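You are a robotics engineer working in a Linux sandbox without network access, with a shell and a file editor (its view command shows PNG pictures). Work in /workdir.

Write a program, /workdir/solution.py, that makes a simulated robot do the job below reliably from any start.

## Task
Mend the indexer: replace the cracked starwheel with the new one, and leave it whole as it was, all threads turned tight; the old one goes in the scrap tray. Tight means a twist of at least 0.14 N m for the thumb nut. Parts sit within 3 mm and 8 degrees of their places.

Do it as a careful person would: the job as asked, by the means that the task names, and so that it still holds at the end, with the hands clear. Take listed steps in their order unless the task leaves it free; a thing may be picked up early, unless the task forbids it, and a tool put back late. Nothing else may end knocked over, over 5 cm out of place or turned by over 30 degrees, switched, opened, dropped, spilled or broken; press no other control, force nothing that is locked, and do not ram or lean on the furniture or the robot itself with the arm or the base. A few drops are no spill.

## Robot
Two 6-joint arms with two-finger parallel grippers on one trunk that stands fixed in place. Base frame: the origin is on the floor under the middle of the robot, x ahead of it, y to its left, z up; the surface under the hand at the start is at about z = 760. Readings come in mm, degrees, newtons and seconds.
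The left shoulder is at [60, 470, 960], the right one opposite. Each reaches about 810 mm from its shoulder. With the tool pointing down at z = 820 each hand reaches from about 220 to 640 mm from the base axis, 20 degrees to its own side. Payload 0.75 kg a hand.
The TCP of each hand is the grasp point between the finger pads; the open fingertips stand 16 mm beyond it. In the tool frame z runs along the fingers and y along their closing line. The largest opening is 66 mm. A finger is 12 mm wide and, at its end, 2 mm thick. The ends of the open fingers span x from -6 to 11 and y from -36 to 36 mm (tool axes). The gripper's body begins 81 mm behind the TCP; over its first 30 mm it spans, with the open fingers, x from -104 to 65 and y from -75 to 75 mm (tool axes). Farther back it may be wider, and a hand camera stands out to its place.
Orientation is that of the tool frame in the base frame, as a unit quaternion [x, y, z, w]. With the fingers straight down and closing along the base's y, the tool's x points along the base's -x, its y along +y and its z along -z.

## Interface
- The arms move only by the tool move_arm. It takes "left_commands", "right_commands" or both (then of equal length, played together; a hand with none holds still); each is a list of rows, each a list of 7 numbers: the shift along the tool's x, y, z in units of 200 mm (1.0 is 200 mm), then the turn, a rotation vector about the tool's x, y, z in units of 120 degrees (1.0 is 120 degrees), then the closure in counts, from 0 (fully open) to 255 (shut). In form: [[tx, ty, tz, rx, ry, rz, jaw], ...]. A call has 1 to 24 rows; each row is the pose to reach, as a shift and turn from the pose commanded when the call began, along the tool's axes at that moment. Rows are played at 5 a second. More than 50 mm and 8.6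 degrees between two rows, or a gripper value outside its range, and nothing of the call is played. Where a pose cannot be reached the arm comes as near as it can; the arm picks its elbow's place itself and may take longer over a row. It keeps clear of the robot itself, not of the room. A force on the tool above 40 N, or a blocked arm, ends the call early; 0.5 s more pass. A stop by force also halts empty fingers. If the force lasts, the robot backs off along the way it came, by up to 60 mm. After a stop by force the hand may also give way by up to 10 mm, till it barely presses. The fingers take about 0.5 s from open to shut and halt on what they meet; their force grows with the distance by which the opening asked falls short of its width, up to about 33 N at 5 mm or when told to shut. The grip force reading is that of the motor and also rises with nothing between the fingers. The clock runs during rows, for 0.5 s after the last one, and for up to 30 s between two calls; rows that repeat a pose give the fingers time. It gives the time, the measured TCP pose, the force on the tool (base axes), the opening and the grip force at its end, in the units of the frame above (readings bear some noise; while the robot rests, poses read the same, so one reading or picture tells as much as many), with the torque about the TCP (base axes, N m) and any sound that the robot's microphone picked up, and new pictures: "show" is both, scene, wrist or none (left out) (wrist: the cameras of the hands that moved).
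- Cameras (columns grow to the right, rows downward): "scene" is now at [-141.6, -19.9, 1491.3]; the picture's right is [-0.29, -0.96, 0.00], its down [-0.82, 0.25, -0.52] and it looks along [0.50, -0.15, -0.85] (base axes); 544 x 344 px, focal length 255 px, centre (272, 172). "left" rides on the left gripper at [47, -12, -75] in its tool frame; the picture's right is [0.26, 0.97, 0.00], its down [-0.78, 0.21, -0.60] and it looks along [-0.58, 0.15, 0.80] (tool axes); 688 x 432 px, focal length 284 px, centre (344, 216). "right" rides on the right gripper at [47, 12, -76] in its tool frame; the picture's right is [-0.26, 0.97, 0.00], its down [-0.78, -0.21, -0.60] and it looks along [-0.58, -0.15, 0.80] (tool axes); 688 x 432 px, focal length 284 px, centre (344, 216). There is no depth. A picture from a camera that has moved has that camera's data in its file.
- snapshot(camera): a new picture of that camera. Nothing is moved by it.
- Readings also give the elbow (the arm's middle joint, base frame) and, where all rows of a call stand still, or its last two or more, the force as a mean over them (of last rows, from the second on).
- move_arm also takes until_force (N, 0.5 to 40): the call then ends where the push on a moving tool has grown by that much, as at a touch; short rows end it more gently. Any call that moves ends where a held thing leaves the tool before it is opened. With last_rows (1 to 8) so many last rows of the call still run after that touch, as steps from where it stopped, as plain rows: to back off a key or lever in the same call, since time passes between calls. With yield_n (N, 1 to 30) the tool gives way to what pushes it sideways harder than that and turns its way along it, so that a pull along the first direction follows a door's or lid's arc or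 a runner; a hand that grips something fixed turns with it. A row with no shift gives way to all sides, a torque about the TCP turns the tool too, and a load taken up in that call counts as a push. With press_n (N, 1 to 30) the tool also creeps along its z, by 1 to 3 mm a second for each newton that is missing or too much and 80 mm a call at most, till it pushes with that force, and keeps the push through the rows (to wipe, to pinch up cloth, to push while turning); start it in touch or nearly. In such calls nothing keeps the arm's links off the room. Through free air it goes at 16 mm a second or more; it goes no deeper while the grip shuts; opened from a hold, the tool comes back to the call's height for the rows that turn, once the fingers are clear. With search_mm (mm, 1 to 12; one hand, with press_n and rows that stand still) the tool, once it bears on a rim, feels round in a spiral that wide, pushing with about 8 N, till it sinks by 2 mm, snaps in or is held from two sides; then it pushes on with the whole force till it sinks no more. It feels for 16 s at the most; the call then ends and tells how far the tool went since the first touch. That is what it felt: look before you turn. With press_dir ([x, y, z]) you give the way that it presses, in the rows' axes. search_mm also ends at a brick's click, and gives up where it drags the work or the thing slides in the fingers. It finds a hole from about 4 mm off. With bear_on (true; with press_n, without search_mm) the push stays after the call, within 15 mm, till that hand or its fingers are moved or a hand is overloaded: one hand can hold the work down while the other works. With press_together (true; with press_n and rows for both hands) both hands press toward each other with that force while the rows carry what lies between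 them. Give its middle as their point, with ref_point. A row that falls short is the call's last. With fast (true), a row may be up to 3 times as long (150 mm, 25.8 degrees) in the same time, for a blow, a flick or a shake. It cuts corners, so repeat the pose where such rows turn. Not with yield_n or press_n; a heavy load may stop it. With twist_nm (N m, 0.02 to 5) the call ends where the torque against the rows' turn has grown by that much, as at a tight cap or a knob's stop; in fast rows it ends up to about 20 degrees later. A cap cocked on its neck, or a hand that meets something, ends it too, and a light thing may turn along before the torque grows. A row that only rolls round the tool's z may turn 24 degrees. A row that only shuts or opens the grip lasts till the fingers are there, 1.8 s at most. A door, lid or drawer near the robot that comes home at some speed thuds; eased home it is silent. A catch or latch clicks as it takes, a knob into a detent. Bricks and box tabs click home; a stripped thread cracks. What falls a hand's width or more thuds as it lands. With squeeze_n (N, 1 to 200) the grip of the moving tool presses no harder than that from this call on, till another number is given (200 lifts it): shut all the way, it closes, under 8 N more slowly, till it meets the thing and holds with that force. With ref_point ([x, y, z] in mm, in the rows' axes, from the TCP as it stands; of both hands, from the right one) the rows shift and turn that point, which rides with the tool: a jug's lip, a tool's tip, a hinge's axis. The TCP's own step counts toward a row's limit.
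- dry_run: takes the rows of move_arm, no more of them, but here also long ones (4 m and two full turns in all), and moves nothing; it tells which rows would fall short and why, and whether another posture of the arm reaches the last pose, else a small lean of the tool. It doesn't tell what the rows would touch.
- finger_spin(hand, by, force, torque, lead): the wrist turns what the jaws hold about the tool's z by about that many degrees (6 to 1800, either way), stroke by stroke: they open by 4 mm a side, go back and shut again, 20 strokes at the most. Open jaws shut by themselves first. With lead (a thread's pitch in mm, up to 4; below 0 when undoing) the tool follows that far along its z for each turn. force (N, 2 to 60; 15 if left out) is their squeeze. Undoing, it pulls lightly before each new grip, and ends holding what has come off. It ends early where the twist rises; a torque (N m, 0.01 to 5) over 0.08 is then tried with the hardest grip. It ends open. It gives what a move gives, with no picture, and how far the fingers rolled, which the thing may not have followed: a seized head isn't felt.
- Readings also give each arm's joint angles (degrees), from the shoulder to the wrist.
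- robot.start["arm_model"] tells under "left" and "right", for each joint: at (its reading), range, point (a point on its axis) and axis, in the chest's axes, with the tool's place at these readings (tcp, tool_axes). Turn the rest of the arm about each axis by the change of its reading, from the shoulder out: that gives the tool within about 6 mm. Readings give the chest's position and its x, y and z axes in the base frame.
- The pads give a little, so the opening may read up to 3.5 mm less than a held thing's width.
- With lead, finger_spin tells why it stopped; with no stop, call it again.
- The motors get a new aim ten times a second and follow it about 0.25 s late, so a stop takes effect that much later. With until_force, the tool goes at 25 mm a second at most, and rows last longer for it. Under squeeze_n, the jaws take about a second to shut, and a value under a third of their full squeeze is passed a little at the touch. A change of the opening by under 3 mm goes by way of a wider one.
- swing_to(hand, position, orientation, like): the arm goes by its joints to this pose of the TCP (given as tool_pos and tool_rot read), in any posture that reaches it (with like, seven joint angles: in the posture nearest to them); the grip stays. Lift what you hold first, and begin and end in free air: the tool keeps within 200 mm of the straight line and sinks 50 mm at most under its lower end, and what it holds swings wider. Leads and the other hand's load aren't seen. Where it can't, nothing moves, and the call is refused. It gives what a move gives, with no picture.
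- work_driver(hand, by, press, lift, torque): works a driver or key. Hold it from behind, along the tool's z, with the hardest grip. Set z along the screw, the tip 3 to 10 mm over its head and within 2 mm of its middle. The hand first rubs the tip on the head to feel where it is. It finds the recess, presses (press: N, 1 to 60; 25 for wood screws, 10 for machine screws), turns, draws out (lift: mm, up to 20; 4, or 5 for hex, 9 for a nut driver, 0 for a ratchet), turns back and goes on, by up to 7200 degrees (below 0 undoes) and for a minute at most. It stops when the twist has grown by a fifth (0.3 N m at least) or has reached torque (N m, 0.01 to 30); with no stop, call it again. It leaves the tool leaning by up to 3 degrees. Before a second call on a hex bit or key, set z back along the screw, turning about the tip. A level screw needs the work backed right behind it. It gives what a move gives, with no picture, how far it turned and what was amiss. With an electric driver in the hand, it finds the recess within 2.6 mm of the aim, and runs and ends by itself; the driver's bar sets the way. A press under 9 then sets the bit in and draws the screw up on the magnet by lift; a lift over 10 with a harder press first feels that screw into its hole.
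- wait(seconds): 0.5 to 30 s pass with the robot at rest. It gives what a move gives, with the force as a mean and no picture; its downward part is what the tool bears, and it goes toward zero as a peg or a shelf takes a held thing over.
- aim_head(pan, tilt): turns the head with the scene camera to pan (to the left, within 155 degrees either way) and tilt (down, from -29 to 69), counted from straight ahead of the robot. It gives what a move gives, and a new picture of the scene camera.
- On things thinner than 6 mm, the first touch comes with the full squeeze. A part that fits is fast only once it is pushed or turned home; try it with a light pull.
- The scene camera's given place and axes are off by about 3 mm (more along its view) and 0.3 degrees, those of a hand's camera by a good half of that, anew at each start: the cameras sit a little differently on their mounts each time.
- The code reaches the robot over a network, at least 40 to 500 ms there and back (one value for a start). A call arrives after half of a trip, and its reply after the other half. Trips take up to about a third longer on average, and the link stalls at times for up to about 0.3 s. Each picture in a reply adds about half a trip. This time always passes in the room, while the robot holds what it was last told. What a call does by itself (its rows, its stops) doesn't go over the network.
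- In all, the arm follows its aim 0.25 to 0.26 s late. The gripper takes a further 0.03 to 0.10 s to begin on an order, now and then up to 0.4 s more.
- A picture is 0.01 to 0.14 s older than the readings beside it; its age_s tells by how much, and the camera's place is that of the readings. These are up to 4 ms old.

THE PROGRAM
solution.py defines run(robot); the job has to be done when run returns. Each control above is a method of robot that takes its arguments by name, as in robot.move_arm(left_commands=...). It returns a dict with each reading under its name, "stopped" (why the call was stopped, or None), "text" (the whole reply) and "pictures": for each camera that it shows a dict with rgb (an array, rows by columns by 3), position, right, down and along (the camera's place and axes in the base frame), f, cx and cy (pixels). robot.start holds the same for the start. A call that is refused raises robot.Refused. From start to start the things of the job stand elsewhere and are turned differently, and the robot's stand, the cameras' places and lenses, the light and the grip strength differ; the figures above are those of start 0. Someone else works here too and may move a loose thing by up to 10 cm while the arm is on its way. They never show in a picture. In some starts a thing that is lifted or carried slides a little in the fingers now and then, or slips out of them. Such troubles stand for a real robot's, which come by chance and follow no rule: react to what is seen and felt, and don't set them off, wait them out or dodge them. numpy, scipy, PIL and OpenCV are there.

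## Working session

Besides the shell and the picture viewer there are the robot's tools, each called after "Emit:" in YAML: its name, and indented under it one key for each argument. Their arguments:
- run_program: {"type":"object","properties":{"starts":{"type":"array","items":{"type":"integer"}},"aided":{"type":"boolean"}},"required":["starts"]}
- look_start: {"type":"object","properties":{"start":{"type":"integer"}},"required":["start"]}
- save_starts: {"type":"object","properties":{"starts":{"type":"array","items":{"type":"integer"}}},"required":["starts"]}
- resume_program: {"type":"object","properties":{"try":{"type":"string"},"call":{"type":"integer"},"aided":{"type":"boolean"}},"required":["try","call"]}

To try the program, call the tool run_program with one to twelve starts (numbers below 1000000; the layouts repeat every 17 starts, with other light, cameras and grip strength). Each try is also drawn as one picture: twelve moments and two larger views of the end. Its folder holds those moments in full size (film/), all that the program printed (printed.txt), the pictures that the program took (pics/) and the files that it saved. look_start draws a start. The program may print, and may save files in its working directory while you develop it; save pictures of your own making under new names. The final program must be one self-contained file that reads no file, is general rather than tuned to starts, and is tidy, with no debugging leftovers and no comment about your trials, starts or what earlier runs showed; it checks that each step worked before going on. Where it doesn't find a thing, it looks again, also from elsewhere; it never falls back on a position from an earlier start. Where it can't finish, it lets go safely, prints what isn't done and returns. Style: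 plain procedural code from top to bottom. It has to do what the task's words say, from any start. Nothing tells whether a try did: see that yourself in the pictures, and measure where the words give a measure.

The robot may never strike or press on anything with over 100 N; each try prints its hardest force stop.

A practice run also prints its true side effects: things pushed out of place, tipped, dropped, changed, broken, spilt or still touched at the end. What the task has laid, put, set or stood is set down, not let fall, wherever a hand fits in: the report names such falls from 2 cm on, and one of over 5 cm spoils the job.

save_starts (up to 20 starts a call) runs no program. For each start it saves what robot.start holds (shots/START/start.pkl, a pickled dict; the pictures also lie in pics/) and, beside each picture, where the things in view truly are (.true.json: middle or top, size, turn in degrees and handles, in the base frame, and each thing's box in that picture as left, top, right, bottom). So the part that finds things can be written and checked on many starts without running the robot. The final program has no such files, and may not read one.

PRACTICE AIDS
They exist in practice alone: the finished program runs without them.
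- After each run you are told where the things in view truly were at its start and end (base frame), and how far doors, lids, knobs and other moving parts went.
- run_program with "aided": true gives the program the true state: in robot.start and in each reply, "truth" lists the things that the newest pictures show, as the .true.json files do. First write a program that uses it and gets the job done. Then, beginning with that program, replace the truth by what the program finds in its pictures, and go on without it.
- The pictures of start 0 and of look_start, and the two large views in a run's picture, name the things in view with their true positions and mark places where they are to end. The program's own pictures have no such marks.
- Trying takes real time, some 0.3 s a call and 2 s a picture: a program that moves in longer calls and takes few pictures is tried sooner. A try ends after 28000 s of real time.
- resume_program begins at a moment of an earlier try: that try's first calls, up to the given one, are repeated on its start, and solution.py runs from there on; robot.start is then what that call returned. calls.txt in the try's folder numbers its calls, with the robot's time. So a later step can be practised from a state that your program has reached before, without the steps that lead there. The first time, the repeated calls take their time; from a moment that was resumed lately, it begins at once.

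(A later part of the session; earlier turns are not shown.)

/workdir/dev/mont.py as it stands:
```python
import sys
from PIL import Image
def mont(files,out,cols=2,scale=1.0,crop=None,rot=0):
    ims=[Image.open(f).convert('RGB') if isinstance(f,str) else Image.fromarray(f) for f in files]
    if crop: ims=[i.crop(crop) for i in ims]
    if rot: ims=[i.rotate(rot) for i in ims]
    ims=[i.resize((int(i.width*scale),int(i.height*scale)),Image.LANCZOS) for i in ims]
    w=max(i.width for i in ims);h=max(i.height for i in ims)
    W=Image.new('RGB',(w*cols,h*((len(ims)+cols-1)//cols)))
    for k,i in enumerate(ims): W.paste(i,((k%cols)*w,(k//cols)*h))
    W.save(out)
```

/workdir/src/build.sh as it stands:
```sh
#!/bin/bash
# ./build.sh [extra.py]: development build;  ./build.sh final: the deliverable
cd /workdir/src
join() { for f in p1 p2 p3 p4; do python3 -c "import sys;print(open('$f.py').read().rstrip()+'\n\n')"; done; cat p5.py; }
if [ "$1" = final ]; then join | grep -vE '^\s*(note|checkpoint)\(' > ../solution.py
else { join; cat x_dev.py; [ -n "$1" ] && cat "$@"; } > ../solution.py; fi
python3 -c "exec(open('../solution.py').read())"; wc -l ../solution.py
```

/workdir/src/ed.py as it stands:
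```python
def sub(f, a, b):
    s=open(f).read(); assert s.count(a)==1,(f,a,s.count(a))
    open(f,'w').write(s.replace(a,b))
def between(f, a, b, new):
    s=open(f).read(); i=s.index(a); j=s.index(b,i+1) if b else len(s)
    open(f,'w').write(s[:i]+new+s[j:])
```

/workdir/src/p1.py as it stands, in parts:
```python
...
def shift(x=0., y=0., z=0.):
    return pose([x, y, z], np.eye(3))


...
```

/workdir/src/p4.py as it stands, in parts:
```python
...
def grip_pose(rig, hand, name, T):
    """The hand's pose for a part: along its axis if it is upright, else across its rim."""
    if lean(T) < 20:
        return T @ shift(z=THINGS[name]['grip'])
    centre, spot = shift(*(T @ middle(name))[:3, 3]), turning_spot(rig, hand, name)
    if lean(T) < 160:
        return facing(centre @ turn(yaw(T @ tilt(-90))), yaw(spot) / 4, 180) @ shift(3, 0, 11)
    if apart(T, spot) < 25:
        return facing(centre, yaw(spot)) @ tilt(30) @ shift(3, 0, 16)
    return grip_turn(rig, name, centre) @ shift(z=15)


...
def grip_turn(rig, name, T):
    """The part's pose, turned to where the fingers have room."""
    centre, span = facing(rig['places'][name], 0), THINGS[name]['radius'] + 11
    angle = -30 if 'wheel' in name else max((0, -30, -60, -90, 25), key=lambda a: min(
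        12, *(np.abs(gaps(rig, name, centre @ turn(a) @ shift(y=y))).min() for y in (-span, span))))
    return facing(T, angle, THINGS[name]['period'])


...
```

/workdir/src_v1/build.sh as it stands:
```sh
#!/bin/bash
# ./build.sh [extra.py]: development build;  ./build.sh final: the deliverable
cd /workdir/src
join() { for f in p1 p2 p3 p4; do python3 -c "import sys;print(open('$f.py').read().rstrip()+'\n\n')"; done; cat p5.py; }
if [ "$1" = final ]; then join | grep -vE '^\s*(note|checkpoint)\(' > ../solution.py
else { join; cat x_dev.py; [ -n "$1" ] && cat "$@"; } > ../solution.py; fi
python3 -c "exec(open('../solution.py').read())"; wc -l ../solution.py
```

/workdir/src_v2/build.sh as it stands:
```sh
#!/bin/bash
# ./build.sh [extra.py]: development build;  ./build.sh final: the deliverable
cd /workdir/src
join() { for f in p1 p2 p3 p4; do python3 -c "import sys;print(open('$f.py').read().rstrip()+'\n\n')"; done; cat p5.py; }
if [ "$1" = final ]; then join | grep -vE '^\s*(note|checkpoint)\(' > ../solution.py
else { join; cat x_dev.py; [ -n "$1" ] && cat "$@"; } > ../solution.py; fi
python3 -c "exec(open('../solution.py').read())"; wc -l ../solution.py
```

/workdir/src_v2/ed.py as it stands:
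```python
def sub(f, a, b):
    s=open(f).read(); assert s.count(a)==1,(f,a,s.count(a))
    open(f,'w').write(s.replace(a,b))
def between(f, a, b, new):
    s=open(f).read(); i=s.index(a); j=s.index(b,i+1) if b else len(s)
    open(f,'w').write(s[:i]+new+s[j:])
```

```bash
cd /workdir; grep -v '   fallen' runs/029_start209/notes.txt | head -70 | cut -c1-220; cat dev/seq.py
```

```text
266 sight thumb nut 0.94 [299.5 106.5 758.8  -0.    0.1  -3. ] (298.0, 108.0, 0.0, -90.0, 0)
266 located thumb nut 0.08 [299.5 106.5 758.8] (298.0, 108.0, 0.0, -90.0, 0)
269 closer thumb nut 0.94 [300.2 106.7 761.   -0.    0.1  -0.5]
271 closer thumb nut 0.96 [300.8 106.9 760.9  -0.    0.1  -0.8]
273 grasp thumb nut 23.80 [  0.1   0.  -19.8   0.1  -0.2  -0.3]
283       move l [281.3  23.7 878.1] [ 2.8 -3.1  6.9 -1.3 -0.3  0.2] [-3.9, 7.5, -0.6] 37.80
303       move l [283.3  24.5 877.9] [ 0.8 -3.9  7.1 -0.8 -0.4  0.5] [-3.4, 7.9, 0.4] 37.80
306 located thumb nut 130.53 [366.3  54.  798.8] (368.0, 58.0, 15.0, -85.0, 129)
308 closer thumb nut 0.84 [366.5  54.2 798.7 -21.3 130.2  19.7]
311 closer thumb nut 0.78 [367.6  53.9 798.7 -21.3 130.1  19.6]
312       move l [375.2  58.4 813. ] [ 1.1  0.2 -9.2  0.3  0.2 -0.2] [-5.2, 7.2, 13.0] 41.20
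319 located thumb nut 179.30 [371.9  64.2 793.2] (369.0, 65.0, 19.0, -90.0, 180)
322 closer thumb nut 0.87 [371.7  64.1 793.1 161.7 -78.6  -1. ]
324 closer thumb nut 0.88 [372.5  64.3 793.4 161.9 -77.9  -1. ]
325       move l [372.9  64.7 813.4] [ -0.5  -0.4 -14.    0.1   0.3   0. ] [-4.9, 7.3, 20.0] 41.40
331 located thumb nut 179.55 [371.4  64.  793.7] (369.0, 65.0, 19.0, -90.0, 180)
334 closer thumb nut 0.89 [ 371.7   64.2  793.7   -0.8 -179.5    0.3]
336 closer thumb nut 0.87 [ 372.3   64.4  794.2   -0.7 -179.5    0.2]
340 grasp thumb nut 23.80 [  -1.3    0.    -8.     0.  -179.1    0. ]
342 STOP stopped in row 14 (left hand): the held thing left the tool; the commanded pose is now the measured one
342       move l [288.6  73.4 884.5] [-13.    2.   -5.5   0.6   0.5 -11.1] [-3.6, 6.1, 0.5] 0.00
348       move l [236.1  17.6 877.2] [ 2.5 -3.   7.8 -1.  -0.2  0.8] [-3.3, 7.5, 0.1] 59.80
359       move l [246.1 233.7 933.8] [ 2.8 -1.9  7.2 -1.1 -0.9  0.3] [-2.5, 4.4, 0.2] 59.80
393       move l [247.5 235.5 934.4] [ 1.7 -3.7  7.2 -1.  -1.1  0.1] [-2.9, 4.7, -0.9] 59.80
410       move l [247.  234.  933.2] [ 2.3 -2.2  8.  -1.3 -1.5  0. ] [-2.3, 4.2, -0.6] 59.80
416       move l [236.6  18.7 877.4] [ 2.  -4.1  7.6 -0.8 -0.2 -0.1] [-1.5, 6.6, -0.1] 59.80
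427       move l [248.  234.5 933.4] [ 1.4 -2.6  8.3 -1.2 -1.2  0.2] [-2.9, 4.2, -1.3] 59.80
444       move l [246.3 234.4 934.6] [ 2.6 -2.6  7.3 -1.2 -1.1  0.1] [-3.5, 5.2, -0.8] 59.80
461       move l [248.  233.8 933.9] [ 1.4 -1.9  7.7 -0.9 -0.9 -0. ] [-2.2, 3.8, -0.9] 59.80
467       move l [236.   18.2 878.2] [ 2.6 -3.6  6.8 -0.9 -0.4 -0. ] [-3.1, 7.4, 0.4] 59.80
import sys,glob,os
sys.path.insert(0,'/workdir/dev')
from PIL import Image, ImageDraw
import numpy as np
from mont import mont
d=sys.argv[1]; a,b=int(sys.argv[2]),int(sys.argv[3])
ims=[]
for f in sorted(glob.glob(d+'/pics/*.png')):
    n=int(os.path.basename(f)[:3])
    if a<=n<=b:
        im=Image.open(f).convert('RGB')
        im=im.crop((130,0,560,310)).resize((301,217),Image.LANCZOS) if 'scene' not in f else im.resize((301,217))
        ImageDraw.Draw(im).text((4,4),os.path.basename(f),fill=(255,0,255))
        ims.append(np.array(im))
mont(ims,'/workdir/dev/seq.png',cols=6)
```

```bash
cd /workdir; ls runs/029_start209/pics | head -30; sed -n 1,5p runs/029_start209/calls.txt; python3 - <<'E'
import pickle
st,L=pickle.load(open('/workdir/runs/029_start209/log.pkl','rb'))
for i,(n,kw,r) in enumerate(L):
    k=i+264
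    if 338<=k<=346:
        t=[t for t in r.get('truth',[]) if t['name']=='thumb nut']
        print(k,n,r['time'],r['left_tool_pos'],r['left_grip_width'],r.get('sound'),r.get('stopped'),t and (t[0]['centre'],t[0]['tilt']), len(kw.get('left_commands',[])))
E
python3 dev/seq.py runs/029_start209 0 22
```

```text
310_left.json
310_left.png
313_left.json
313_left.png
316_left.json
316_left.png
318_left.json
318_left.png
328_left.json
328_left.png
330_left.json
330_left.png
332_left.json
332_left.png
334_left.json
334_left.png
338_left.json
338_left.png
343_scene.json
343_scene.png
344_scene.json
344_scene.png
345_scene.json
345_scene.png
349_left.json
349_left.png
351_left.json
351_left.png
353_left.json
353_left.png
1 2.0 s move_arm
2 4.1 s move_arm
3 6.3 s move_arm
4 8.4 s move_arm
5 10.4 s move_arm
338 move_arm 673.0 [367.5, 62.5, 799.9] 41.2 None None ([369.0, 65.0, 786.0], 180) 2
339 move_arm 674.3 [367.2, 63.0, 800.5] 41.2 None None ([369.0, 65.0, 786.0], 180) 1
340 move_arm 676.1 [368.4, 62.7, 801.3] 23.8 None None ([370.0, 64.0, 787.0], 180) 3
341 move_arm 680.0 [366.8, 63.9, 876.5] 23.8 None None ([369.0, 66.0, 862.0], 179) 14
342 move_arm 683.9 [283.4, 73.0, 883.6] 0.0 None stopped in row 14 (left hand): the held thing left the tool; the commanded pose is now the measured one ([286.0, 126.0, 24.0], 64) 15
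343 move_arm 686.5 [283.5, 73.2, 883.7] 59.8 None None ([664.0, 913.0, 13.0], 90) 3
344 move_arm 690.4 [275.1, 72.7, 883.9] 59.8 None None ([983.0, 1571.0, 13.0], 90) 14Traceback (most recent call last):
  File "<stdin>", line 7, in <module>
KeyError: 'time'
Traceback (most recent call last):
  File "/workdir/dev/seq.py", line 15, in <module>
    mont(ims,'/workdir/dev/seq.png',cols=6)
    ~~~~^^^^^^^^^^^^^^^^^^^^^^^^^^^^^^^^^^^
  File "/workdir/dev/mont.py", line 8, in mont
    w=max(i.width for i in ims);h=max(i.height for i in ims)
ValueError: max() iterable argument is empty
```

View /workdir/dev/seq.png

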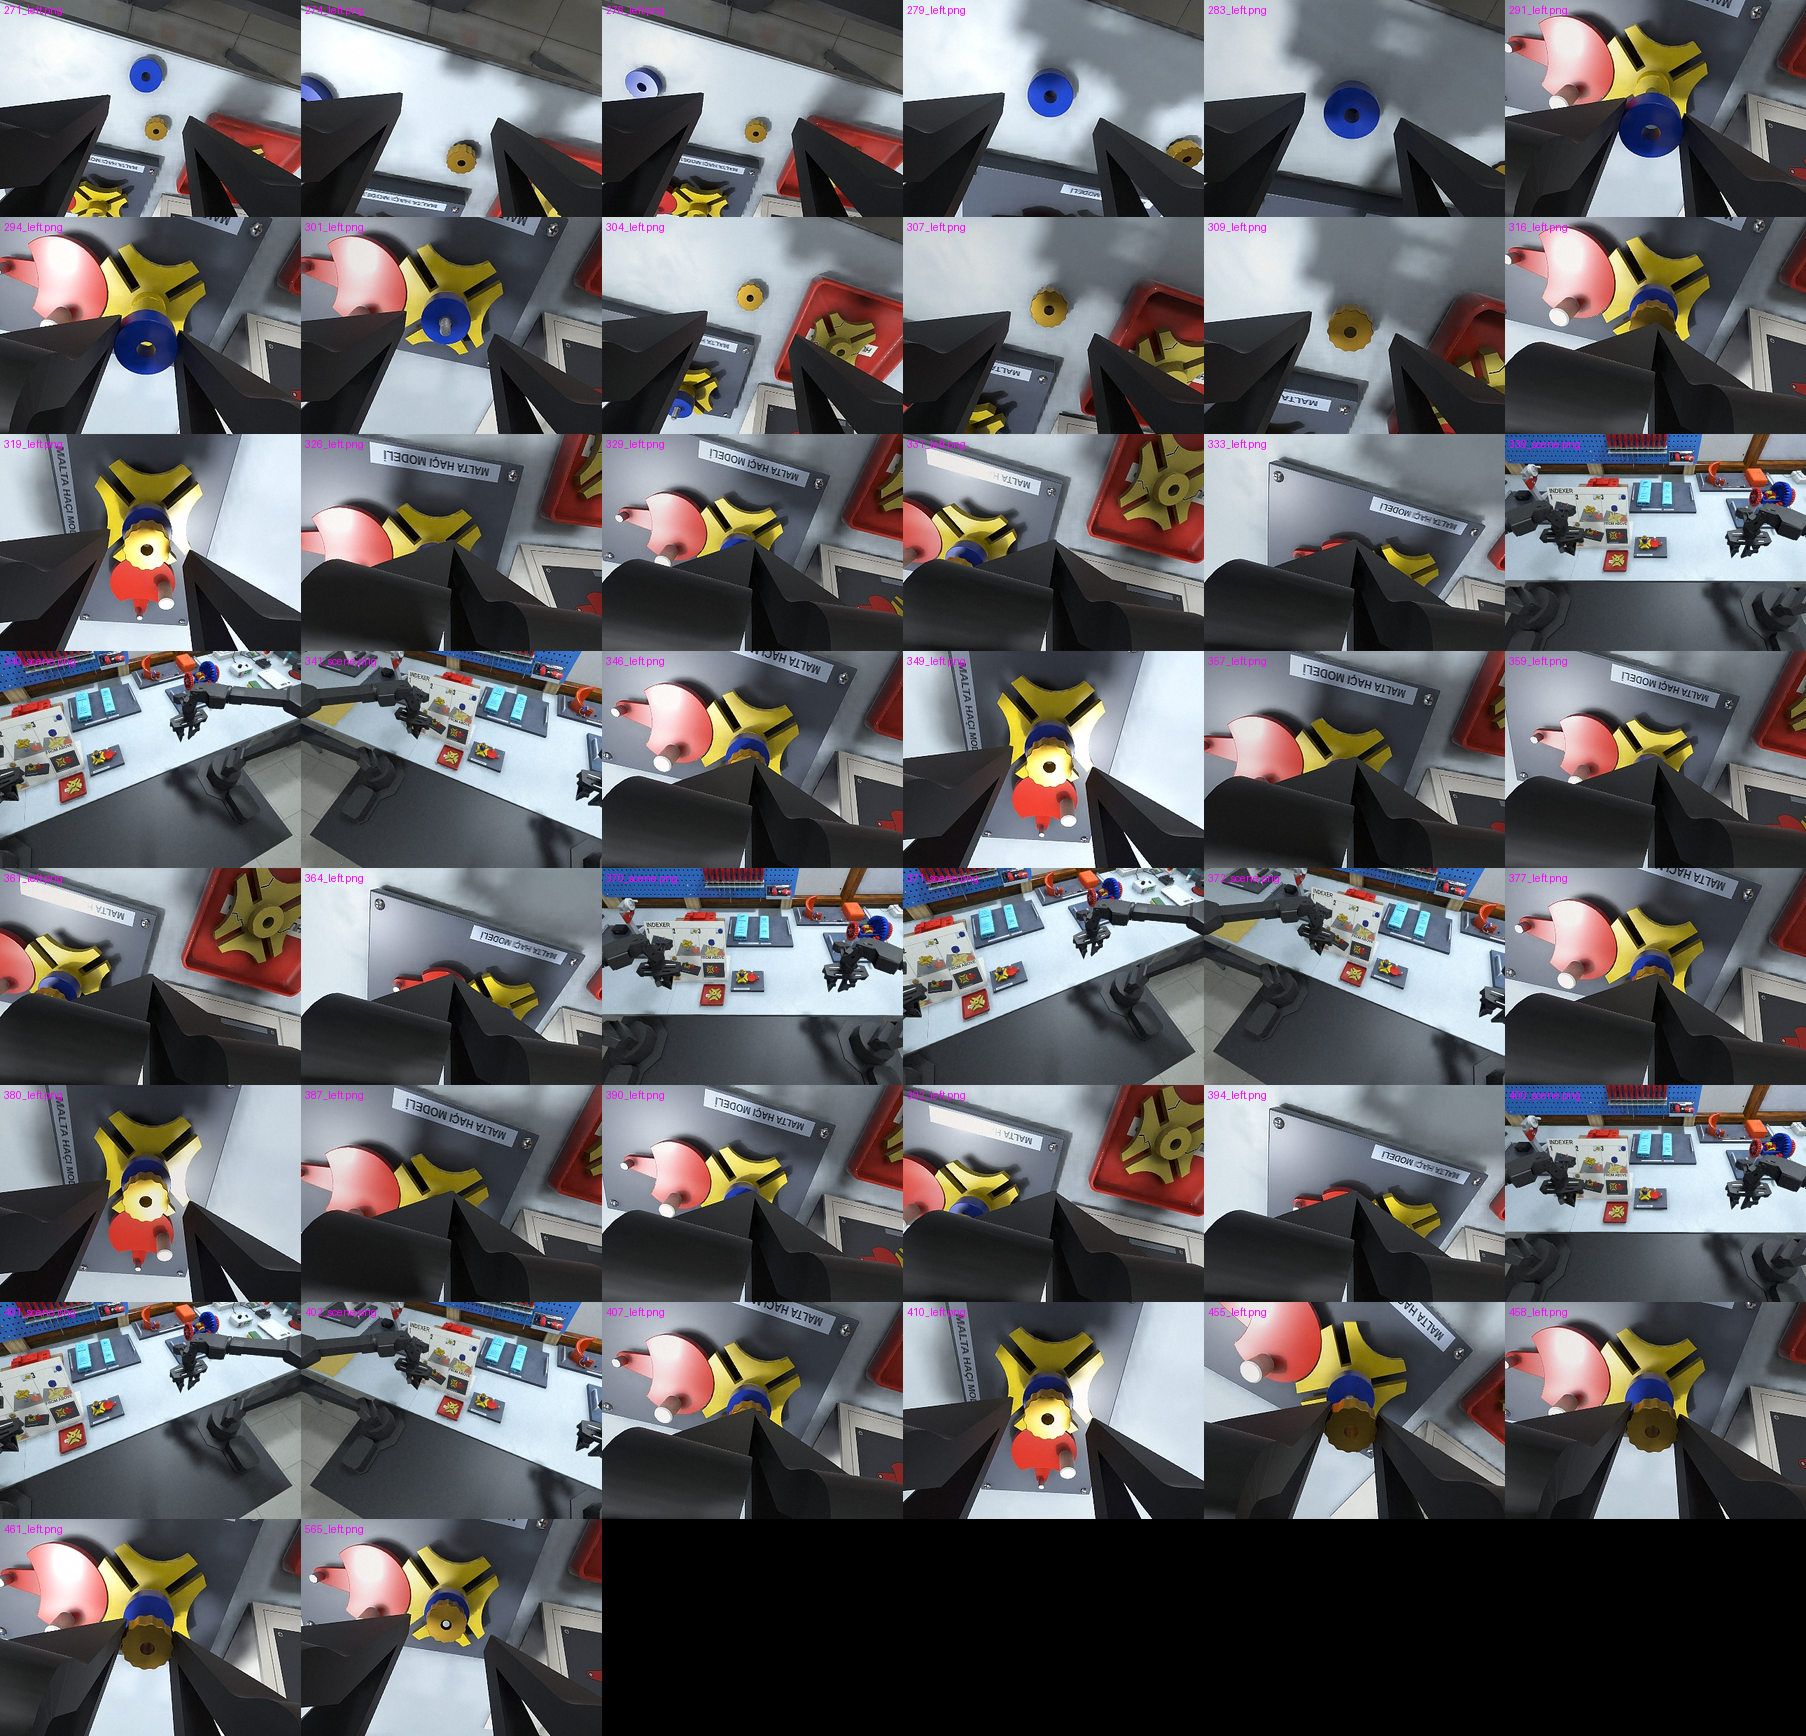

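```bash
cd /workdir; cat dev/ev.py; for r in runs/02[2-5]_*; do [ -f $r/log.pkl ] && echo $r; done | head -40; grep -l "left the tool" runs/*/notes.txt runs/*/calls.txt 2>/dev/null | head -30
```

```text
import sys,pickle,glob,numpy as np
from scipy.spatial.transform import Rotation
N=('thumb nut','thrust collar','cracked starwheel','new starwheel','scrap tray')
def events(d):
    start,log=pickle.load(open(d+'/log.pkl','rb'))
    prev=start; last={}; out=[]; rel={}
    for i,(name,kw,r) in enumerate(log,1):
        if 'left_grip_width' not in r: 
            r={**prev,**r}
        T={t['name']:t for t in r.get('truth',[]) if 'centre' in t and t['name'] in N}
        for h in ('left','right'):
            a,b=prev[h+'_grip_width'],r[h+'_grip_width']
            if a>15 and b<12: out.append(f'{i} t={r["time"]:.0f} {h} grip {a}->{b}')
        for n,t in T.items():
            c=np.array(t['centre'])
            near=[h for h in ('left','right') if np.linalg.norm(np.array(r[h+'_tool_pos'])-c)<45 or np.linalg.norm(np.array(prev[h+'_tool_pos'])-c)<45]
            if n in last and not near and np.linalg.norm(c-last[n][0])>4 and not last[n][1]: out.append(f'{i} t={r["time"]:.0f} {n} moved {last[n][0]} -> {c} tilt {t["tilt"]}')
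            last[n]=(c,bool(near))
            if t['tilt']>4: 
                if rel.get(n,0)<=4: out.append(f'{i} {n} tilt {t["tilt"]} at {c}')
            rel[n]=t['tilt']
        if r.get('sound'): out.append(f'{i} sound {r["sound"]}')
        if r.get('stopped') and 'torque' not in r['stopped']: out.append(f'{i} stop {r["stopped"]}')
        prev=r
    return out
for d in sys.argv[1:]:
    try: e=events(d)
    except FileNotFoundError: continue
    if e: print(d); [print('   ',x) for x in e[:10]]
runs/022_start100
runs/022_start101
runs/022_start102
runs/022_start103
runs/022_start104
runs/022_start105
runs/022_start106
runs/022_start107
runs/022_start108
runs/022_start109
runs/022_start110
runs/022_start111
runs/023_start110
runs/025_start208
runs/025_start209
runs/021_start23/notes.txt
runs/025_start209/notes.txt
runs/029_start209/notes.txt
```

```bash
cd /workdir; grep -B8 -A3 "left the tool" runs/021_start23/notes.txt runs/025_start209/notes.txt | cut -c1-230; python3 dev/ev.py runs/02[0-5]_* 2>/dev/null | grep -E 'runs|grip|left the' | grep -B1 -E 'grip|left the'
```

```text
runs/021_start23/notes.txt-247 level 75.50 [ 0.6  0.5 50.3  1.8  1.4  0.3] [-4.6, 4.8, 6.2] (410.0, 112.0, 50.0, -82.0, 3)
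runs/021_start23/notes.txt-250 site 0.74 [-0.   0.3  0.  -0.  -0.2 -0.1] [ 6.3  0.7 -0.5  1.7 -1.8 -2.8]
runs/021_start23/notes.txt-250 on post collar 0.90 [ 0.1 -0.  50.4  0.   0.  -0. ] (410.0, 112.0, 51.0, -82.0, 0)
runs/021_start23/notes.txt-250 CHECKPOINT fitting the collar 250 467.90
runs/021_start23/notes.txt-253 sight thumb nut 0.97 [302.3 118.  758.4   0.    0.1  -0.8] (297.0, 115.0, 0.0, -116.0, 0)
runs/021_start23/notes.txt-256 closer thumb nut 0.96 [302.9 117.6 760.6   0.    0.   -0.4]
runs/021_start23/notes.txt-258 closer thumb nut 0.97 [303.3 117.7 759.9   0.   -0.   -0.2]
runs/021_start23/notes.txt-261 grasp thumb nut 23.70 [  0.4   0.  -19.7   0.   -0.1  -0.2]
runs/021_start23/notes.txt:262 STOP stopped in row 9 (left hand): the held thing left the tool; the commanded pose is now the measured one
runs/021_start23/notes.txt-262       move l [302.6 118.8 826.2] [ 0.3 -0.4 43.   0.4  0.1 -0.3] [-1.8, 1.3, 2.2] 0.00
runs/021_start23/notes.txt-264 sight thumb nut 1.00 [302.  126.7 759.    0.    0.1   6.3] (297.0, 124.0, 0.0, -109.0, 0)
runs/021_start23/notes.txt-267 closer thumb nut 0.96 [302.8 126.2 760.4   0.    0.    6.9]
--
runs/025_start209/notes.txt-97 pull 8 0.30 [-1.3, 2.8, -16.5] (410.0, 62.0, 69.0, 155.0, 0)
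runs/025_start209/notes.txt-101 grasp thumb nut 23.20 [ -0.2   0.  -19.    0.2  -0.4  -0.2]
runs/025_start209/notes.txt-102 undo 17 23.20 [0.0, 0.01, -0.09] (410.0, 62.0, 70.0, -86.0, 0)
runs/025_start209/notes.txt-103 pull 8 4.60 [1.6, -0.1, -4.4] (409.0, 62.0, 74.0, -85.0, 1)
runs/025_start209/notes.txt-104 pull 14 11.21 [0.1, 0.8, -4.4] (409.0, 63.0, 81.0, -85.0, 1)
runs/025_start209/notes.txt-105 lift [-1.1  0.7 88.5  2.   0.4 19.8] [-1.6, 1.3, -3.0] (409.0, 62.0, 88.0, -85.0, 2)
runs/025_start209/notes.txt-106 held 0.85 [ -0.7   0.1 -18.9   0.1  -0.4   9.5]
runs/025_start209/notes.txt-106 site 0.84 [ 0.3  0.2 -0.   0.1 -0.6 -0.1] [4.4 0.9 0.9 1.7 0.2 1. ]
runs/025_start209/notes.txt:108 STOP stopped in row 1 (left hand): the held thing left the tool; the commanded pose is now the measured one
runs/025_start209/notes.txt-108       move l [374.5  76.6 870.5] [-72.9  30.   -2.2  -1.   -0.3 -20. ] [-5.1, 6.0, -0.3] 0.00
runs/025_start209/notes.txt-110 sight thumb nut 0.41 [359.5  77.9 760.3   0.   -0.   24.5] (304.0, 62.0, 0.0, -91.0, 0)
runs/025_start209/notes.txt-112 sight thumb nut 0.00 [389.8  80.7 798.8   0.    0.   18.8] (304.0, 62.0, 0.0, -91.0, 0)
runs/021_start23
    262 t=487 left grip 23.7->0.0
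    262 stop stopped in row 9 (left hand): the held thing left the tool; the commanded pose is now the measured one
--
runs/025_start209
    107 t=209 left grip 23.2->10.2
    108 stop stopped in row 1 (left hand): the held thing left the tool; the commanded pose is now the measured one
```

```bash
cd /workdir; grep -H "CHECKPOINT fitting the \(new\|collar\)" runs/022_start10[0-7]/notes.txt | cut -c1-120; python3 - <<'E'
import pickle,glob
for f in sorted(glob.glob('/workdir/runs/022_start10[0-7]')):
    ck=sorted(glob.glob(f+'/ck*.pkl'),key=lambda s:int(s.split('ck')[-1][:-4]))[4]
    r=pickle.load(open(ck,'rb')); print(ck,list(r),list(r['left']),r['site'][:2,3].round(),r['on_post'])
E
cd src; python3 - <<'E'
from ed import *
sub('p4.py',"return grip_turn(rig, name, centre) @ shift(z=15)","return grip_turn(rig, name, centre) @ shift(z=13)")
E
```

```text
runs/022_start100/notes.txt:233 CHECKPOINT fitting the new starwheel 233 348.90
runs/022_start100/notes.txt:265 CHECKPOINT fitting the collar 265 390.30
runs/022_start101/notes.txt:236 CHECKPOINT fitting the new starwheel 236 374.70
runs/022_start101/notes.txt:261 CHECKPOINT fitting the collar 261 411.40
runs/022_start102/notes.txt:249 CHECKPOINT fitting the new starwheel 249 357.80
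runs/022_start102/notes.txt:285 CHECKPOINT fitting the collar 285 404.50
runs/022_start103/notes.txt:242 CHECKPOINT fitting the new starwheel 242 368.90
runs/022_start103/notes.txt:268 CHECKPOINT fitting the collar 268 409.40
runs/022_start104/notes.txt:249 CHECKPOINT fitting the new starwheel 249 414.90
runs/022_start104/notes.txt:273 CHECKPOINT fitting the collar 273 457.40
runs/022_start105/notes.txt:245 CHECKPOINT fitting the new starwheel 245 363.50
runs/022_start105/notes.txt:271 CHECKPOINT fitting the collar 271 403.30
runs/022_start106/notes.txt:257 CHECKPOINT fitting the new starwheel 257 399.90
runs/022_start106/notes.txt:288 CHECKPOINT fitting the collar 288 447.20
runs/022_start107/notes.txt:226 CHECKPOINT fitting the new starwheel 226 321.40
runs/022_start107/notes.txt:253 CHECKPOINT fitting the collar 253 355.60
/workdir/runs/022_start100/ck265.pkl ['now', 'on_post', 'places', 'left', 'right', 'site'] ['model', 'chest', 'shoulder', 'mount', 'error', 'jaw', 'holds', 'aim', 'hold', 'square'] [465.  57.] ['new wheel', 'collar']
/workdir/runs/022_start101/ck261.pkl ['now', 'on_post', 'places', 'left', 'right', 'site'] ['model', 'chest', 'shoulder', 'mount', 'error', 'jaw', 'holds', 'aim', 'hold', 'square'] [408.  16.] ['new wheel', 'collar']
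/workdir/runs/022_start102/ck285.pkl ['now', 'on_post', 'places', 'left', 'right', 'site'] ['model', 'chest', 'shoulder', 'mount', 'error', 'jaw', 'holds', 'aim', 'hold', 'square'] [414.   9.] ['new wheel', 'collar']
/workdir/runs/022_start103/ck268.pkl ['now', 'on_post', 'places', 'left', 'right', 'site'] ['model', 'chest', 'shoulder', 'mount', 'error', 'jaw', 'holds', 'aim', 'hold'] [417. -38.] ['new wheel', 'collar']
/workdir/runs/022_start104/ck273.pkl ['now', 'on_post', 'places', 'left', 'right', 'site'] ['model', 'chest', 'shoulder', 'mount', 'error', 'jaw', 'holds', 'aim', 'hold', 'square'] [409.   8.] ['new wheel', 'collar']
/workdir/runs/022_start105/ck271.pkl ['now', 'on_post', 'places', 'left', 'right', 'site'] ['model', 'chest', 'shoulder', 'mount', 'error', 'jaw', 'holds', 'aim', 'hold'] [407. -34.] ['new wheel', 'collar']
/workdir/runs/022_start106/ck288.pkl ['now', 'on_post', 'places', 'left', 'right', 'site'] ['model', 'chest', 'shoulder', 'mount', 'error', 'jaw', 'holds', 'aim', 'hold'] [464. -35.] ['new wheel', 'collar']
/workdir/runs/022_start107/ck253.pkl ['now', 'on_post', 'places', 'left', 'right', 'site'] ['model', 'chest', 'shoulder', 'mount', 'error', 'jaw', 'holds', 'aim', 'hold', 'square'] [415.  65.] ['new wheel', 'collar']
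```

```bash
cd /workdir/src; echo '{"seed":3,"count":10,"run":"022_start107","n":253,"wild":0.7}' > ../dev/cfg.json; ./build.sh x8.py
```

```text
1383 ../solution.py
```

Emit:
resume_program:
  try: "022_start107"
  call: 253
  aided: true

```text
start 107: the program ran to its end; ended at 1452 s after 674 calls; force stops 0; side effects: none; picture: runs/030_start107/film.png
truly, at the start (base frame, mm): new starwheel middle [332.0, -176.0, 770.0], turned 133.0 degrees; thrust collar middle [410.0, 62.0, 817.0], turned -90.0 degrees; thumb nut middle [410.0, 62.0, 831.0], turned -90.0 degrees; cracked starwheel middle [410.0, 62.0, 801.0], turned -90.0 degrees; scrap tray top [320.0, 220.0, 764.0], turned -90.0 degrees; driver disc middle [412.0, 5.0, 794.0], turned to 0.0 degrees (shut 0.0, open 360.0); scrap tray middle [320.0, 220.0, 771.0], turned -90.0 degrees; indexer leaflet middle [499.0, 359.0, 893.0], turned -90.0 degrees
truly, at the end (base frame, mm): new starwheel middle [410.0, 62.0, 801.0], turned -180.0 degrees; thrust collar middle [410.0, 62.0, 817.0], turned -108.0 degrees; thumb nut middle [298.0, 111.0, 767.0], turned 12.0 degrees; cracked starwheel middle [324.0, 220.0, 774.0], turned -89.0 degrees; scrap tray top [322.0, 222.0, 764.0], turned -88.0 degrees; scrap tray middle [322.0, 222.0, 771.0], turned -88.0 degrees; indexer leaflet middle [500.0, 359.0, 893.0], turned -90.0 degrees; driver disc middle [412.0, 5.0, 794.0], turned to -1.6 degrees (shut 0.0, open 360.0)
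truly, parts that move: driver disc turns from 0 (shut) to 360 (open) degrees: 0 at the start, -1.6 to 0 on the way, -1.6 at the end
0 call 269 dropped at [-96.   32.9  91.5] landed (array([-44.2,  -3.5]), (19.0, -90.0, 180))
   recovered in 97 calls; tilt now (0,)
1 call 371 dropped at [-96.3  30.8  93.2] landed (array([-133.2,  -68.5]), (0.0, -53.0, 180))
   recovered in 84 calls; tilt now (1,)
2 call 460 dropped at [-96.   32.7  92.8] landed (array([-47.2,  -9.5]), (19.0, 0.0, 180))
   recovered in 86 calls; tilt now (0,)
3 call 551 dropped at [-96.1  33.6  91.8] landed (array([-87.2,  19.5]), (-5.0, 89.0, 90))
   recovered in 36 calls; tilt now (0,)
4 call 592 dropped at [-95.9  33.9  91.6] landed (array([-62.2,  24.5]), (19.0, 169.0, 180))
   recovered in 84 calls; tilt now (0,)
5 call 680 dropped at [ -0.4  -1.5 106.1] landed (array([-147.2,   24.5]), (0.0, -82.0, 0))
   recovered in 32 calls; tilt now (0,)
6 call 717 dropped at [-96.7  31.5  92.7] landed (array([-121.2,   35.5]), (0.0, 175.0, 180))
   recovered in 78 calls; tilt now (0,)
7 call 800 dropped at [-97.5  34.8  90.5] landed (array([-143.2,   22.5]), (-5.0, -19.0, 90))
   recovered in 85 calls; tilt now (0,)
8 call 890 dropped at [-97.1  34.   91.8] landed (array([-34.2,  81.5]), (0.0, 154.0, 0))
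   recovered in 11 calls; tilt now (0,)
9 call 906 dropped at [-97.1  36.4  86.6] landed (array([-125.2,   28.5]), (0.0, 16.0, 0))
```

```bash
cd /workdir; grep -E 'located|tip|put|grasp|STOP' runs/030_start107/notes.txt | cut -c1-170 | head -70; python3 dev/ev.py runs/030_start107 | grep -i tray; echo '{"seed":4,"count":10,"run":"022_start106","n":288,"wild":0.7}' > dev/cfg.json
```

```text
256 located thumb nut 0.05 [302.8 109.6 757.9] (298.0, 106.0, 0.0, -117.0, 0)
264 grasp thumb nut 24.00 [  0.8   0.  -18.8  -0.    0.2   0.2]
277 located thumb nut 179.01 [375.3  65.3 793.6] (371.0, 62.0, 19.0, -90.0, 180)
289 located thumb nut 176.45 [374.3  65.7 793.6] (371.0, 62.0, 19.0, -90.0, 180)
296 grasp thumb nut 23.20 [  2.3   0.   -2.5  -0.3 175.7  -3.5]
299 tip 175.76
306 put thumb nut 12 [279.9  88.8 760.    0.    0.  -89.8] (276.0, 84.0, 0.0, 180.0, 180)
310 located thumb nut 179.35 [280.   87.9 773.6] (276.0, 84.0, 0.0, 180.0, 180)
317 grasp thumb nut 24.00 [ -6.5   0.   -7.2 162.9  38.   43.2]
319 tip 150.14
325 put thumb nut 4 [278.3  88.6 760.   -0.   -0.  -90.1] (270.0, 81.0, -2.0, 176.0, 90)
335 located thumb nut 90.54 [274.3  91.2 771.3] (270.0, 81.0, -2.0, 176.0, 90)
345 grasp thumb nut 23.20 [-13.3   0.  -10.   -8.6  90.6  -8.3]
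347 tip 90.86
354 put thumb nut 8 [278.5  88.3 760.    0.    0.  -89.9] (269.0, 84.0, 0.0, 166.0, 0)
358 located thumb nut 0.80 [272.9  87.6 759.6] (269.0, 84.0, 0.0, 166.0, 0)
366 grasp thumb nut 23.20 [  0.7   0.  -19.3  -0.3  -0.1  -0.6]
378 located thumb nut 179.43 [285.7   0.7 772.8] (282.0, -3.0, 0.0, -53.0, 180)
385 grasp thumb nut 23.60 [ -0.1   0.   -2.9 151.7 -96.5  -0.1]
388 tip -179.84
395 put thumb nut 12 [278.2  90.  760.   -0.   -0.  -90.1] 
399 located thumb nut 179.36 [277.9  90.9 773.3] 
408 grasp thumb nut 23.60 [  -7.4    0.    -7.6 -110.3  110.8  -30.2]
410 tip 149.92
417 put thumb nut 8 [278.6  88.1 760.   -0.   -0.  -90.1] (267.0, 80.0, -5.0, 175.0, 90)
427 located thumb nut 90.71 [271.6  90.3 771.6] (267.0, 80.0, -5.0, 175.0, 90)
435 grasp thumb nut 24.00 [-12.3   0.  -11.2  -6.9  90.7  -7.5]
437 tip 90.83
444 put thumb nut 8 [277.8  88.9 760.   -0.   -0.  -90. ] (268.0, 85.0, 0.0, 142.0, 0)
448 located thumb nut 0.81 [271.8  88.6 759.1] (268.0, 85.0, 0.0, 142.0, 0)
455 grasp thumb nut 23.20 [  1.2   0.  -19.6   0.   -0.1   0.2]
468 located thumb nut 177.81 [372.4  60.2 793.3] (368.0, 56.0, 19.0, 0.0, 180)
478 grasp thumb nut 24.00 [ -0.1   0.   -3.4 150.4  95.   -0.1]
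481 tip 178.90
488 put thumb nut 12 [276.8  90.1 760.    0.    0.  -90. ] 
492 located thumb nut 179.03 [276.9  89.8 772.8] 
500 grasp thumb nut 24.00 [  -6.     0.    -6.2 -110.7  110.3  -30.6]
502 tip 149.70
508 put thumb nut 4 [278.3  88.5 760.   -0.   -0.  -90.2] (277.0, 79.0, -6.0, -3.0, 90)
516 located thumb nut 90.36 [281.4  89.8 770.9] (277.0, 79.0, -6.0, -3.0, 90)
525 grasp thumb nut 23.20 [-11.8   0.   -9.4  -4.6  90.1  -4.9]
527 tip 90.20
534 put thumb nut 8 [276.3  87.7 760.   -0.   -0.  -90.3] (267.0, 83.0, 0.0, 48.0, 0)
538 located thumb nut 1.49 [271.   87.3 759.2] (267.0, 83.0, 0.0, 48.0, 0)
546 grasp thumb nut 23.20 [  0.8   0.  -18.6  -0.2   0.   -0.2]
557 located thumb nut 90.24 [339.2  88.6 773.3] (328.0, 85.0, -5.0, 89.0, 90)
566 grasp thumb nut 24.00 [   6.     0.   -11.4 -112.4  -27.6  111.4]
569 tip -90.51
576 put thumb nut 8 [277.5  90.  760.   -0.   -0.  -90. ] (275.0, 72.0, 0.0, -54.0, 0)
580 located thumb nut 1.23 [279.7  76.  759.1] (275.0, 72.0, 0.0, -54.0, 0)
587 grasp thumb nut 24.00 [ -0.5   0.  -20.6   0.    0.   -0.1]
596 located thumb nut 179.17 [357.7  93.9 793.1] (353.0, 90.0, 19.0, 169.0, 180)
604 grasp thumb nut 23.20 [   0.1    0.    -3.4    3.6 -179.8    1.4]
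607 tip -179.86
614 put thumb nut 12 [278.9  90.9 760.    0.    0.  -89.9] 
618 located thumb nut 179.17 [278.5  91.6 773.4] 
626 grasp thumb nut 23.20 [ -6.    0.   -7.9  31.8 147.3   7.3]
629 tip 150.36
636 put thumb nut 8 [278.2  88.  760.   -0.   -0.  -90.2] (269.0, 79.0, -1.0, -4.0, 90)
645 located thumb nut 90.57 [273.5  90.2 771.5] (269.0, 79.0, -1.0, -4.0, 90)
656 grasp thumb nut 23.60 [-11.9   0.  -10.9  -2.7  90.6  -3. ]
658 tip 90.61
665 put thumb nut 8 [277.8  89.7 760.    0.    0.  -89.6] (268.0, 85.0, 0.0, -82.0, 0)
669 located thumb nut 1.02 [272.3  89.4 759.4] (268.0, 85.0, 0.0, -82.0, 0)
676 grasp thumb nut 24.00 [  0.5   0.  -19.2  -0.1   0.   -0.1]
704 located thumb nut 1.16 [271.5  94.5 759.7] (268.0, 90.0, 0.0, -82.0, 0)
712 grasp thumb nut 24.00 [ -0.2   0.  -19.2  -0.1   0.1  -0.3]
721 located thumb nut 178.64 [298.9 104.6 773.3] (294.0, 101.0, 0.0, 175.0, 180)
728 grasp thumb nut 23.60 [   0.4    0.    -2.3  149.1 -100.5   -1.1]
730 tip -179.31
```

Emit:
resume_program:
  try: "022_start106"
  call: 288
  aided: true

```text
start 106: the program ran to its end; ended at 885 s after 279 calls; force stops 0; side effects: none; picture: runs/031_start106/film.png
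truly, at the start (base frame, mm): new starwheel middle [480.0, -241.0, 770.0], turned -161.0 degrees; thrust collar middle [460.0, -38.0, 817.0], turned -90.0 degrees; thumb nut middle [460.0, -38.0, 831.0], turned -90.0 degrees; cracked starwheel middle [460.0, -38.0, 801.0], turned -90.0 degrees; scrap tray top [370.0, 120.0, 764.0], turned -90.0 degrees; scrap tray middle [370.0, 120.0, 771.0], turned -90.0 degrees; driver disc middle [462.0, -95.0, 794.0], turned to 0.0 degrees (shut 0.0, open 360.0); indexer leaflet middle [545.0, 297.0, 893.0], turned -91.0 degrees
truly, at the end (base frame, mm): new starwheel middle [460.0, -38.0, 801.0], turned -91.0 degrees; thrust collar middle [460.0, -38.0, 817.0], turned -82.0 degrees; thumb nut middle [326.0, -122.0, 772.0], turned -179.0 degrees; cracked starwheel middle [369.0, 120.0, 774.0], turned -91.0 degrees; scrap tray top [370.0, 120.0, 764.0], turned -90.0 degrees; driver disc middle [462.0, -95.0, 794.0], turned to 0.5 degrees (shut 0.0, open 360.0); scrap tray middle [370.0, 120.0, 771.0], turned -90.0 degrees; indexer leaflet middle [545.0, 297.0, 893.0], turned -91.0 degrees
truly, parts that move: driver disc turns from 0 (shut) to 360 (open) degrees: 0 at the start, 0 to 0.5 on the way, 0.5 at the end
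0 call 304 dropped at [ -1.5   2.3 104.9] landed (array([-107.2,  -75.8]), (0.0, -12.0, 0))
   recovered in 14 calls; tilt now (0,)
1 call 322 dropped at [  1.1   1.5 108.6] landed (array([-107.2,  -77.8]), (0.0, -20.0, 0))
   recovered in 15 calls; tilt now (0,)
2 call 342 dropped at [-96.9 -81.4  89.5] landed (array([-41.2, -84.8]), (19.0, 175.0, 180))
FAILED 3 the thumb nut could not be picked up 567
```

```bash
cd /workdir; awk '$1>=340' runs/031_start106/notes.txt | grep -v '  fallen' | cut -c1-170 | head -90
```

```text
346 located thumb nut 179.59 [ 427.3 -116.8  792.4] (423.0, -120.0, 19.0, 175.0, 180)
349 closer thumb nut 0.80 [ 427.1 -116.7  793.5  156.9   87.4    0.2]
351 closer thumb nut 0.87 [ 427.1 -116.2  794.   156.9   87.4    0.3]
354 grasp thumb nut 23.90 [ -0.2   0.   -3.5 172.3  50.4  -0.2]
357 tip 179.97
363 put thumb nut 8 [ 327.5 -115.   760.     0.     0.    89.8] (324.0, -118.0, 0.0, -121.0, 180)
367 located thumb nut 179.45 [ 328.  -115.2  772.2] (324.0, -118.0, 0.0, -121.0, 180)
370 closer thumb nut 0.88 [ 325.2 -116.4  770.8  157.9  -85.9   -0.8]
372 closer thumb nut 0.89 [ 326.  -115.9  771.8  157.1  -87.1   -0.6]
374 grasp thumb nut 23.90 [ -8.1   0.   -8.8 -41.9 145.  -10.5]
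376 tip 150.30
382 put thumb nut 4 [ 327.6 -111.9  760.     0.     0.    89.8] (326.0, -122.0, -3.0, -179.0, 90)
454       move r [ 261.6 -268.2  941.1] [-1.7  1.7  8.2  0.9 -0.8 -0.1] [-2.6, -3.5, 0.0] 38.80
```

```bash
cd /workdir; awk '$1>=382 && $1<=400' runs/031_start106/notes.txt | cut -c1-170 | head -40; ls runs/031_start106/pics | grep png | head -40 | tr '\n' ' '
```

```text
382 put thumb nut 4 [ 327.6 -111.9  760.     0.     0.    89.8] (326.0, -122.0, -3.0, -179.0, 90)
385    fallen [ 330. -120.] 0.54 0.53 [ 332.1 -117.2  754.7]
385    fallen [ 330. -120.] 0.57 179.24 [ 332.7 -116.8  772.4]
385    fallen [ 330. -120.] 0.80 94.16 [ 330.7 -127.5  771.9]
385    fallen [506. -90.] 0.38 1.63 [477.2 -86.5 792.9]
385    fallen [506. -90.] 0.38 178.69 [ 520.  -102.4  774.9]
385    fallen [506. -90.] 0.56 45.78 [466.9 -90.5 805.9]
385    fallen [376.  96.] 0.35 0.39 [380.8  93.5 756.2]
385    fallen [376.  96.] 0.37 179.34 [378.7  94.9 773.9]
385    fallen [376.  96.] 0.56 49.19 [370.4  87.4 767.4]
387    fallen [470. -58.] 0.51 1.83 [488.6 -64.4 755.2]
387    fallen [470. -58.] 0.48 176.46 [480.6 -56.3 773.4]
387    fallen [470. -58.] 0.71 136.17 [493.7 -69.7 779.1]
387    fallen [346. 108.] 0.49 1.86 [354.9 105.3 755.4]
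387    fallen [346. 108.] 0.49 177.81 [354.5 105.2 773. ]
387    fallen [346. 108.] 0.56 113.59 [356.6 110.6 777.4]
387    fallen [346. 140.] 0.53 0.42 [354.  143.1 755.4]
387    fallen [346. 140.] 0.54 178.57 [355.4 144.7 772.7]
387    fallen [346. 140.] 0.72 47.86 [346.9 135.7 767. ]
390    fallen [ 322. -114.] 0.67 0.41 [ 333.6 -118.6  756.9]
390    fallen [ 322. -114.] 0.69 179.37 [ 333.7 -118.5  775. ]
390    fallen [ 322. -114.] 0.97 110.41 [ 342.2 -108.5  776.9]
392    fallen [ 330. -116.] 0.44 0.83 [ 330.4 -112.9  756.8]
392    fallen [ 330. -116.] 0.45 176.53 [ 329.  -114.3  773.1]
392    fallen [ 330. -116.] 0.90 85.39 [ 330.2 -125.9  774.1]
334_right.png 337_right.png 340_right.png 342_right.png 352_right.png 354_right.png 356_right.png 359_right.png 361_right.png 363_right.png 371_right.png 373_right.png 375_right.png 378_right.png 381_right.png 383_right.png 393_right.png 395_right.png 398_right.png 400_right.png 415_right.png 417_right.png 420_right.png 422_right.png 436_right.png 438_right.png 441_right.png 443_right.png 448_scene.png 449_scene.png 450_scene.png 454_right.png 456_right.png 458_right.png 461_right.png 463_right.png 467_scene.png 468_scene.png 469_scene.png 473_right.png 
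```

```bash
cd /workdir; python3 dev/seq.py runs/031_start106 390 445; python3 - <<'E'
from PIL import Image
im=Image.open('/workdir/dev/seq.png'); print(im.size)
E
```

```text
(1806, 434)
```

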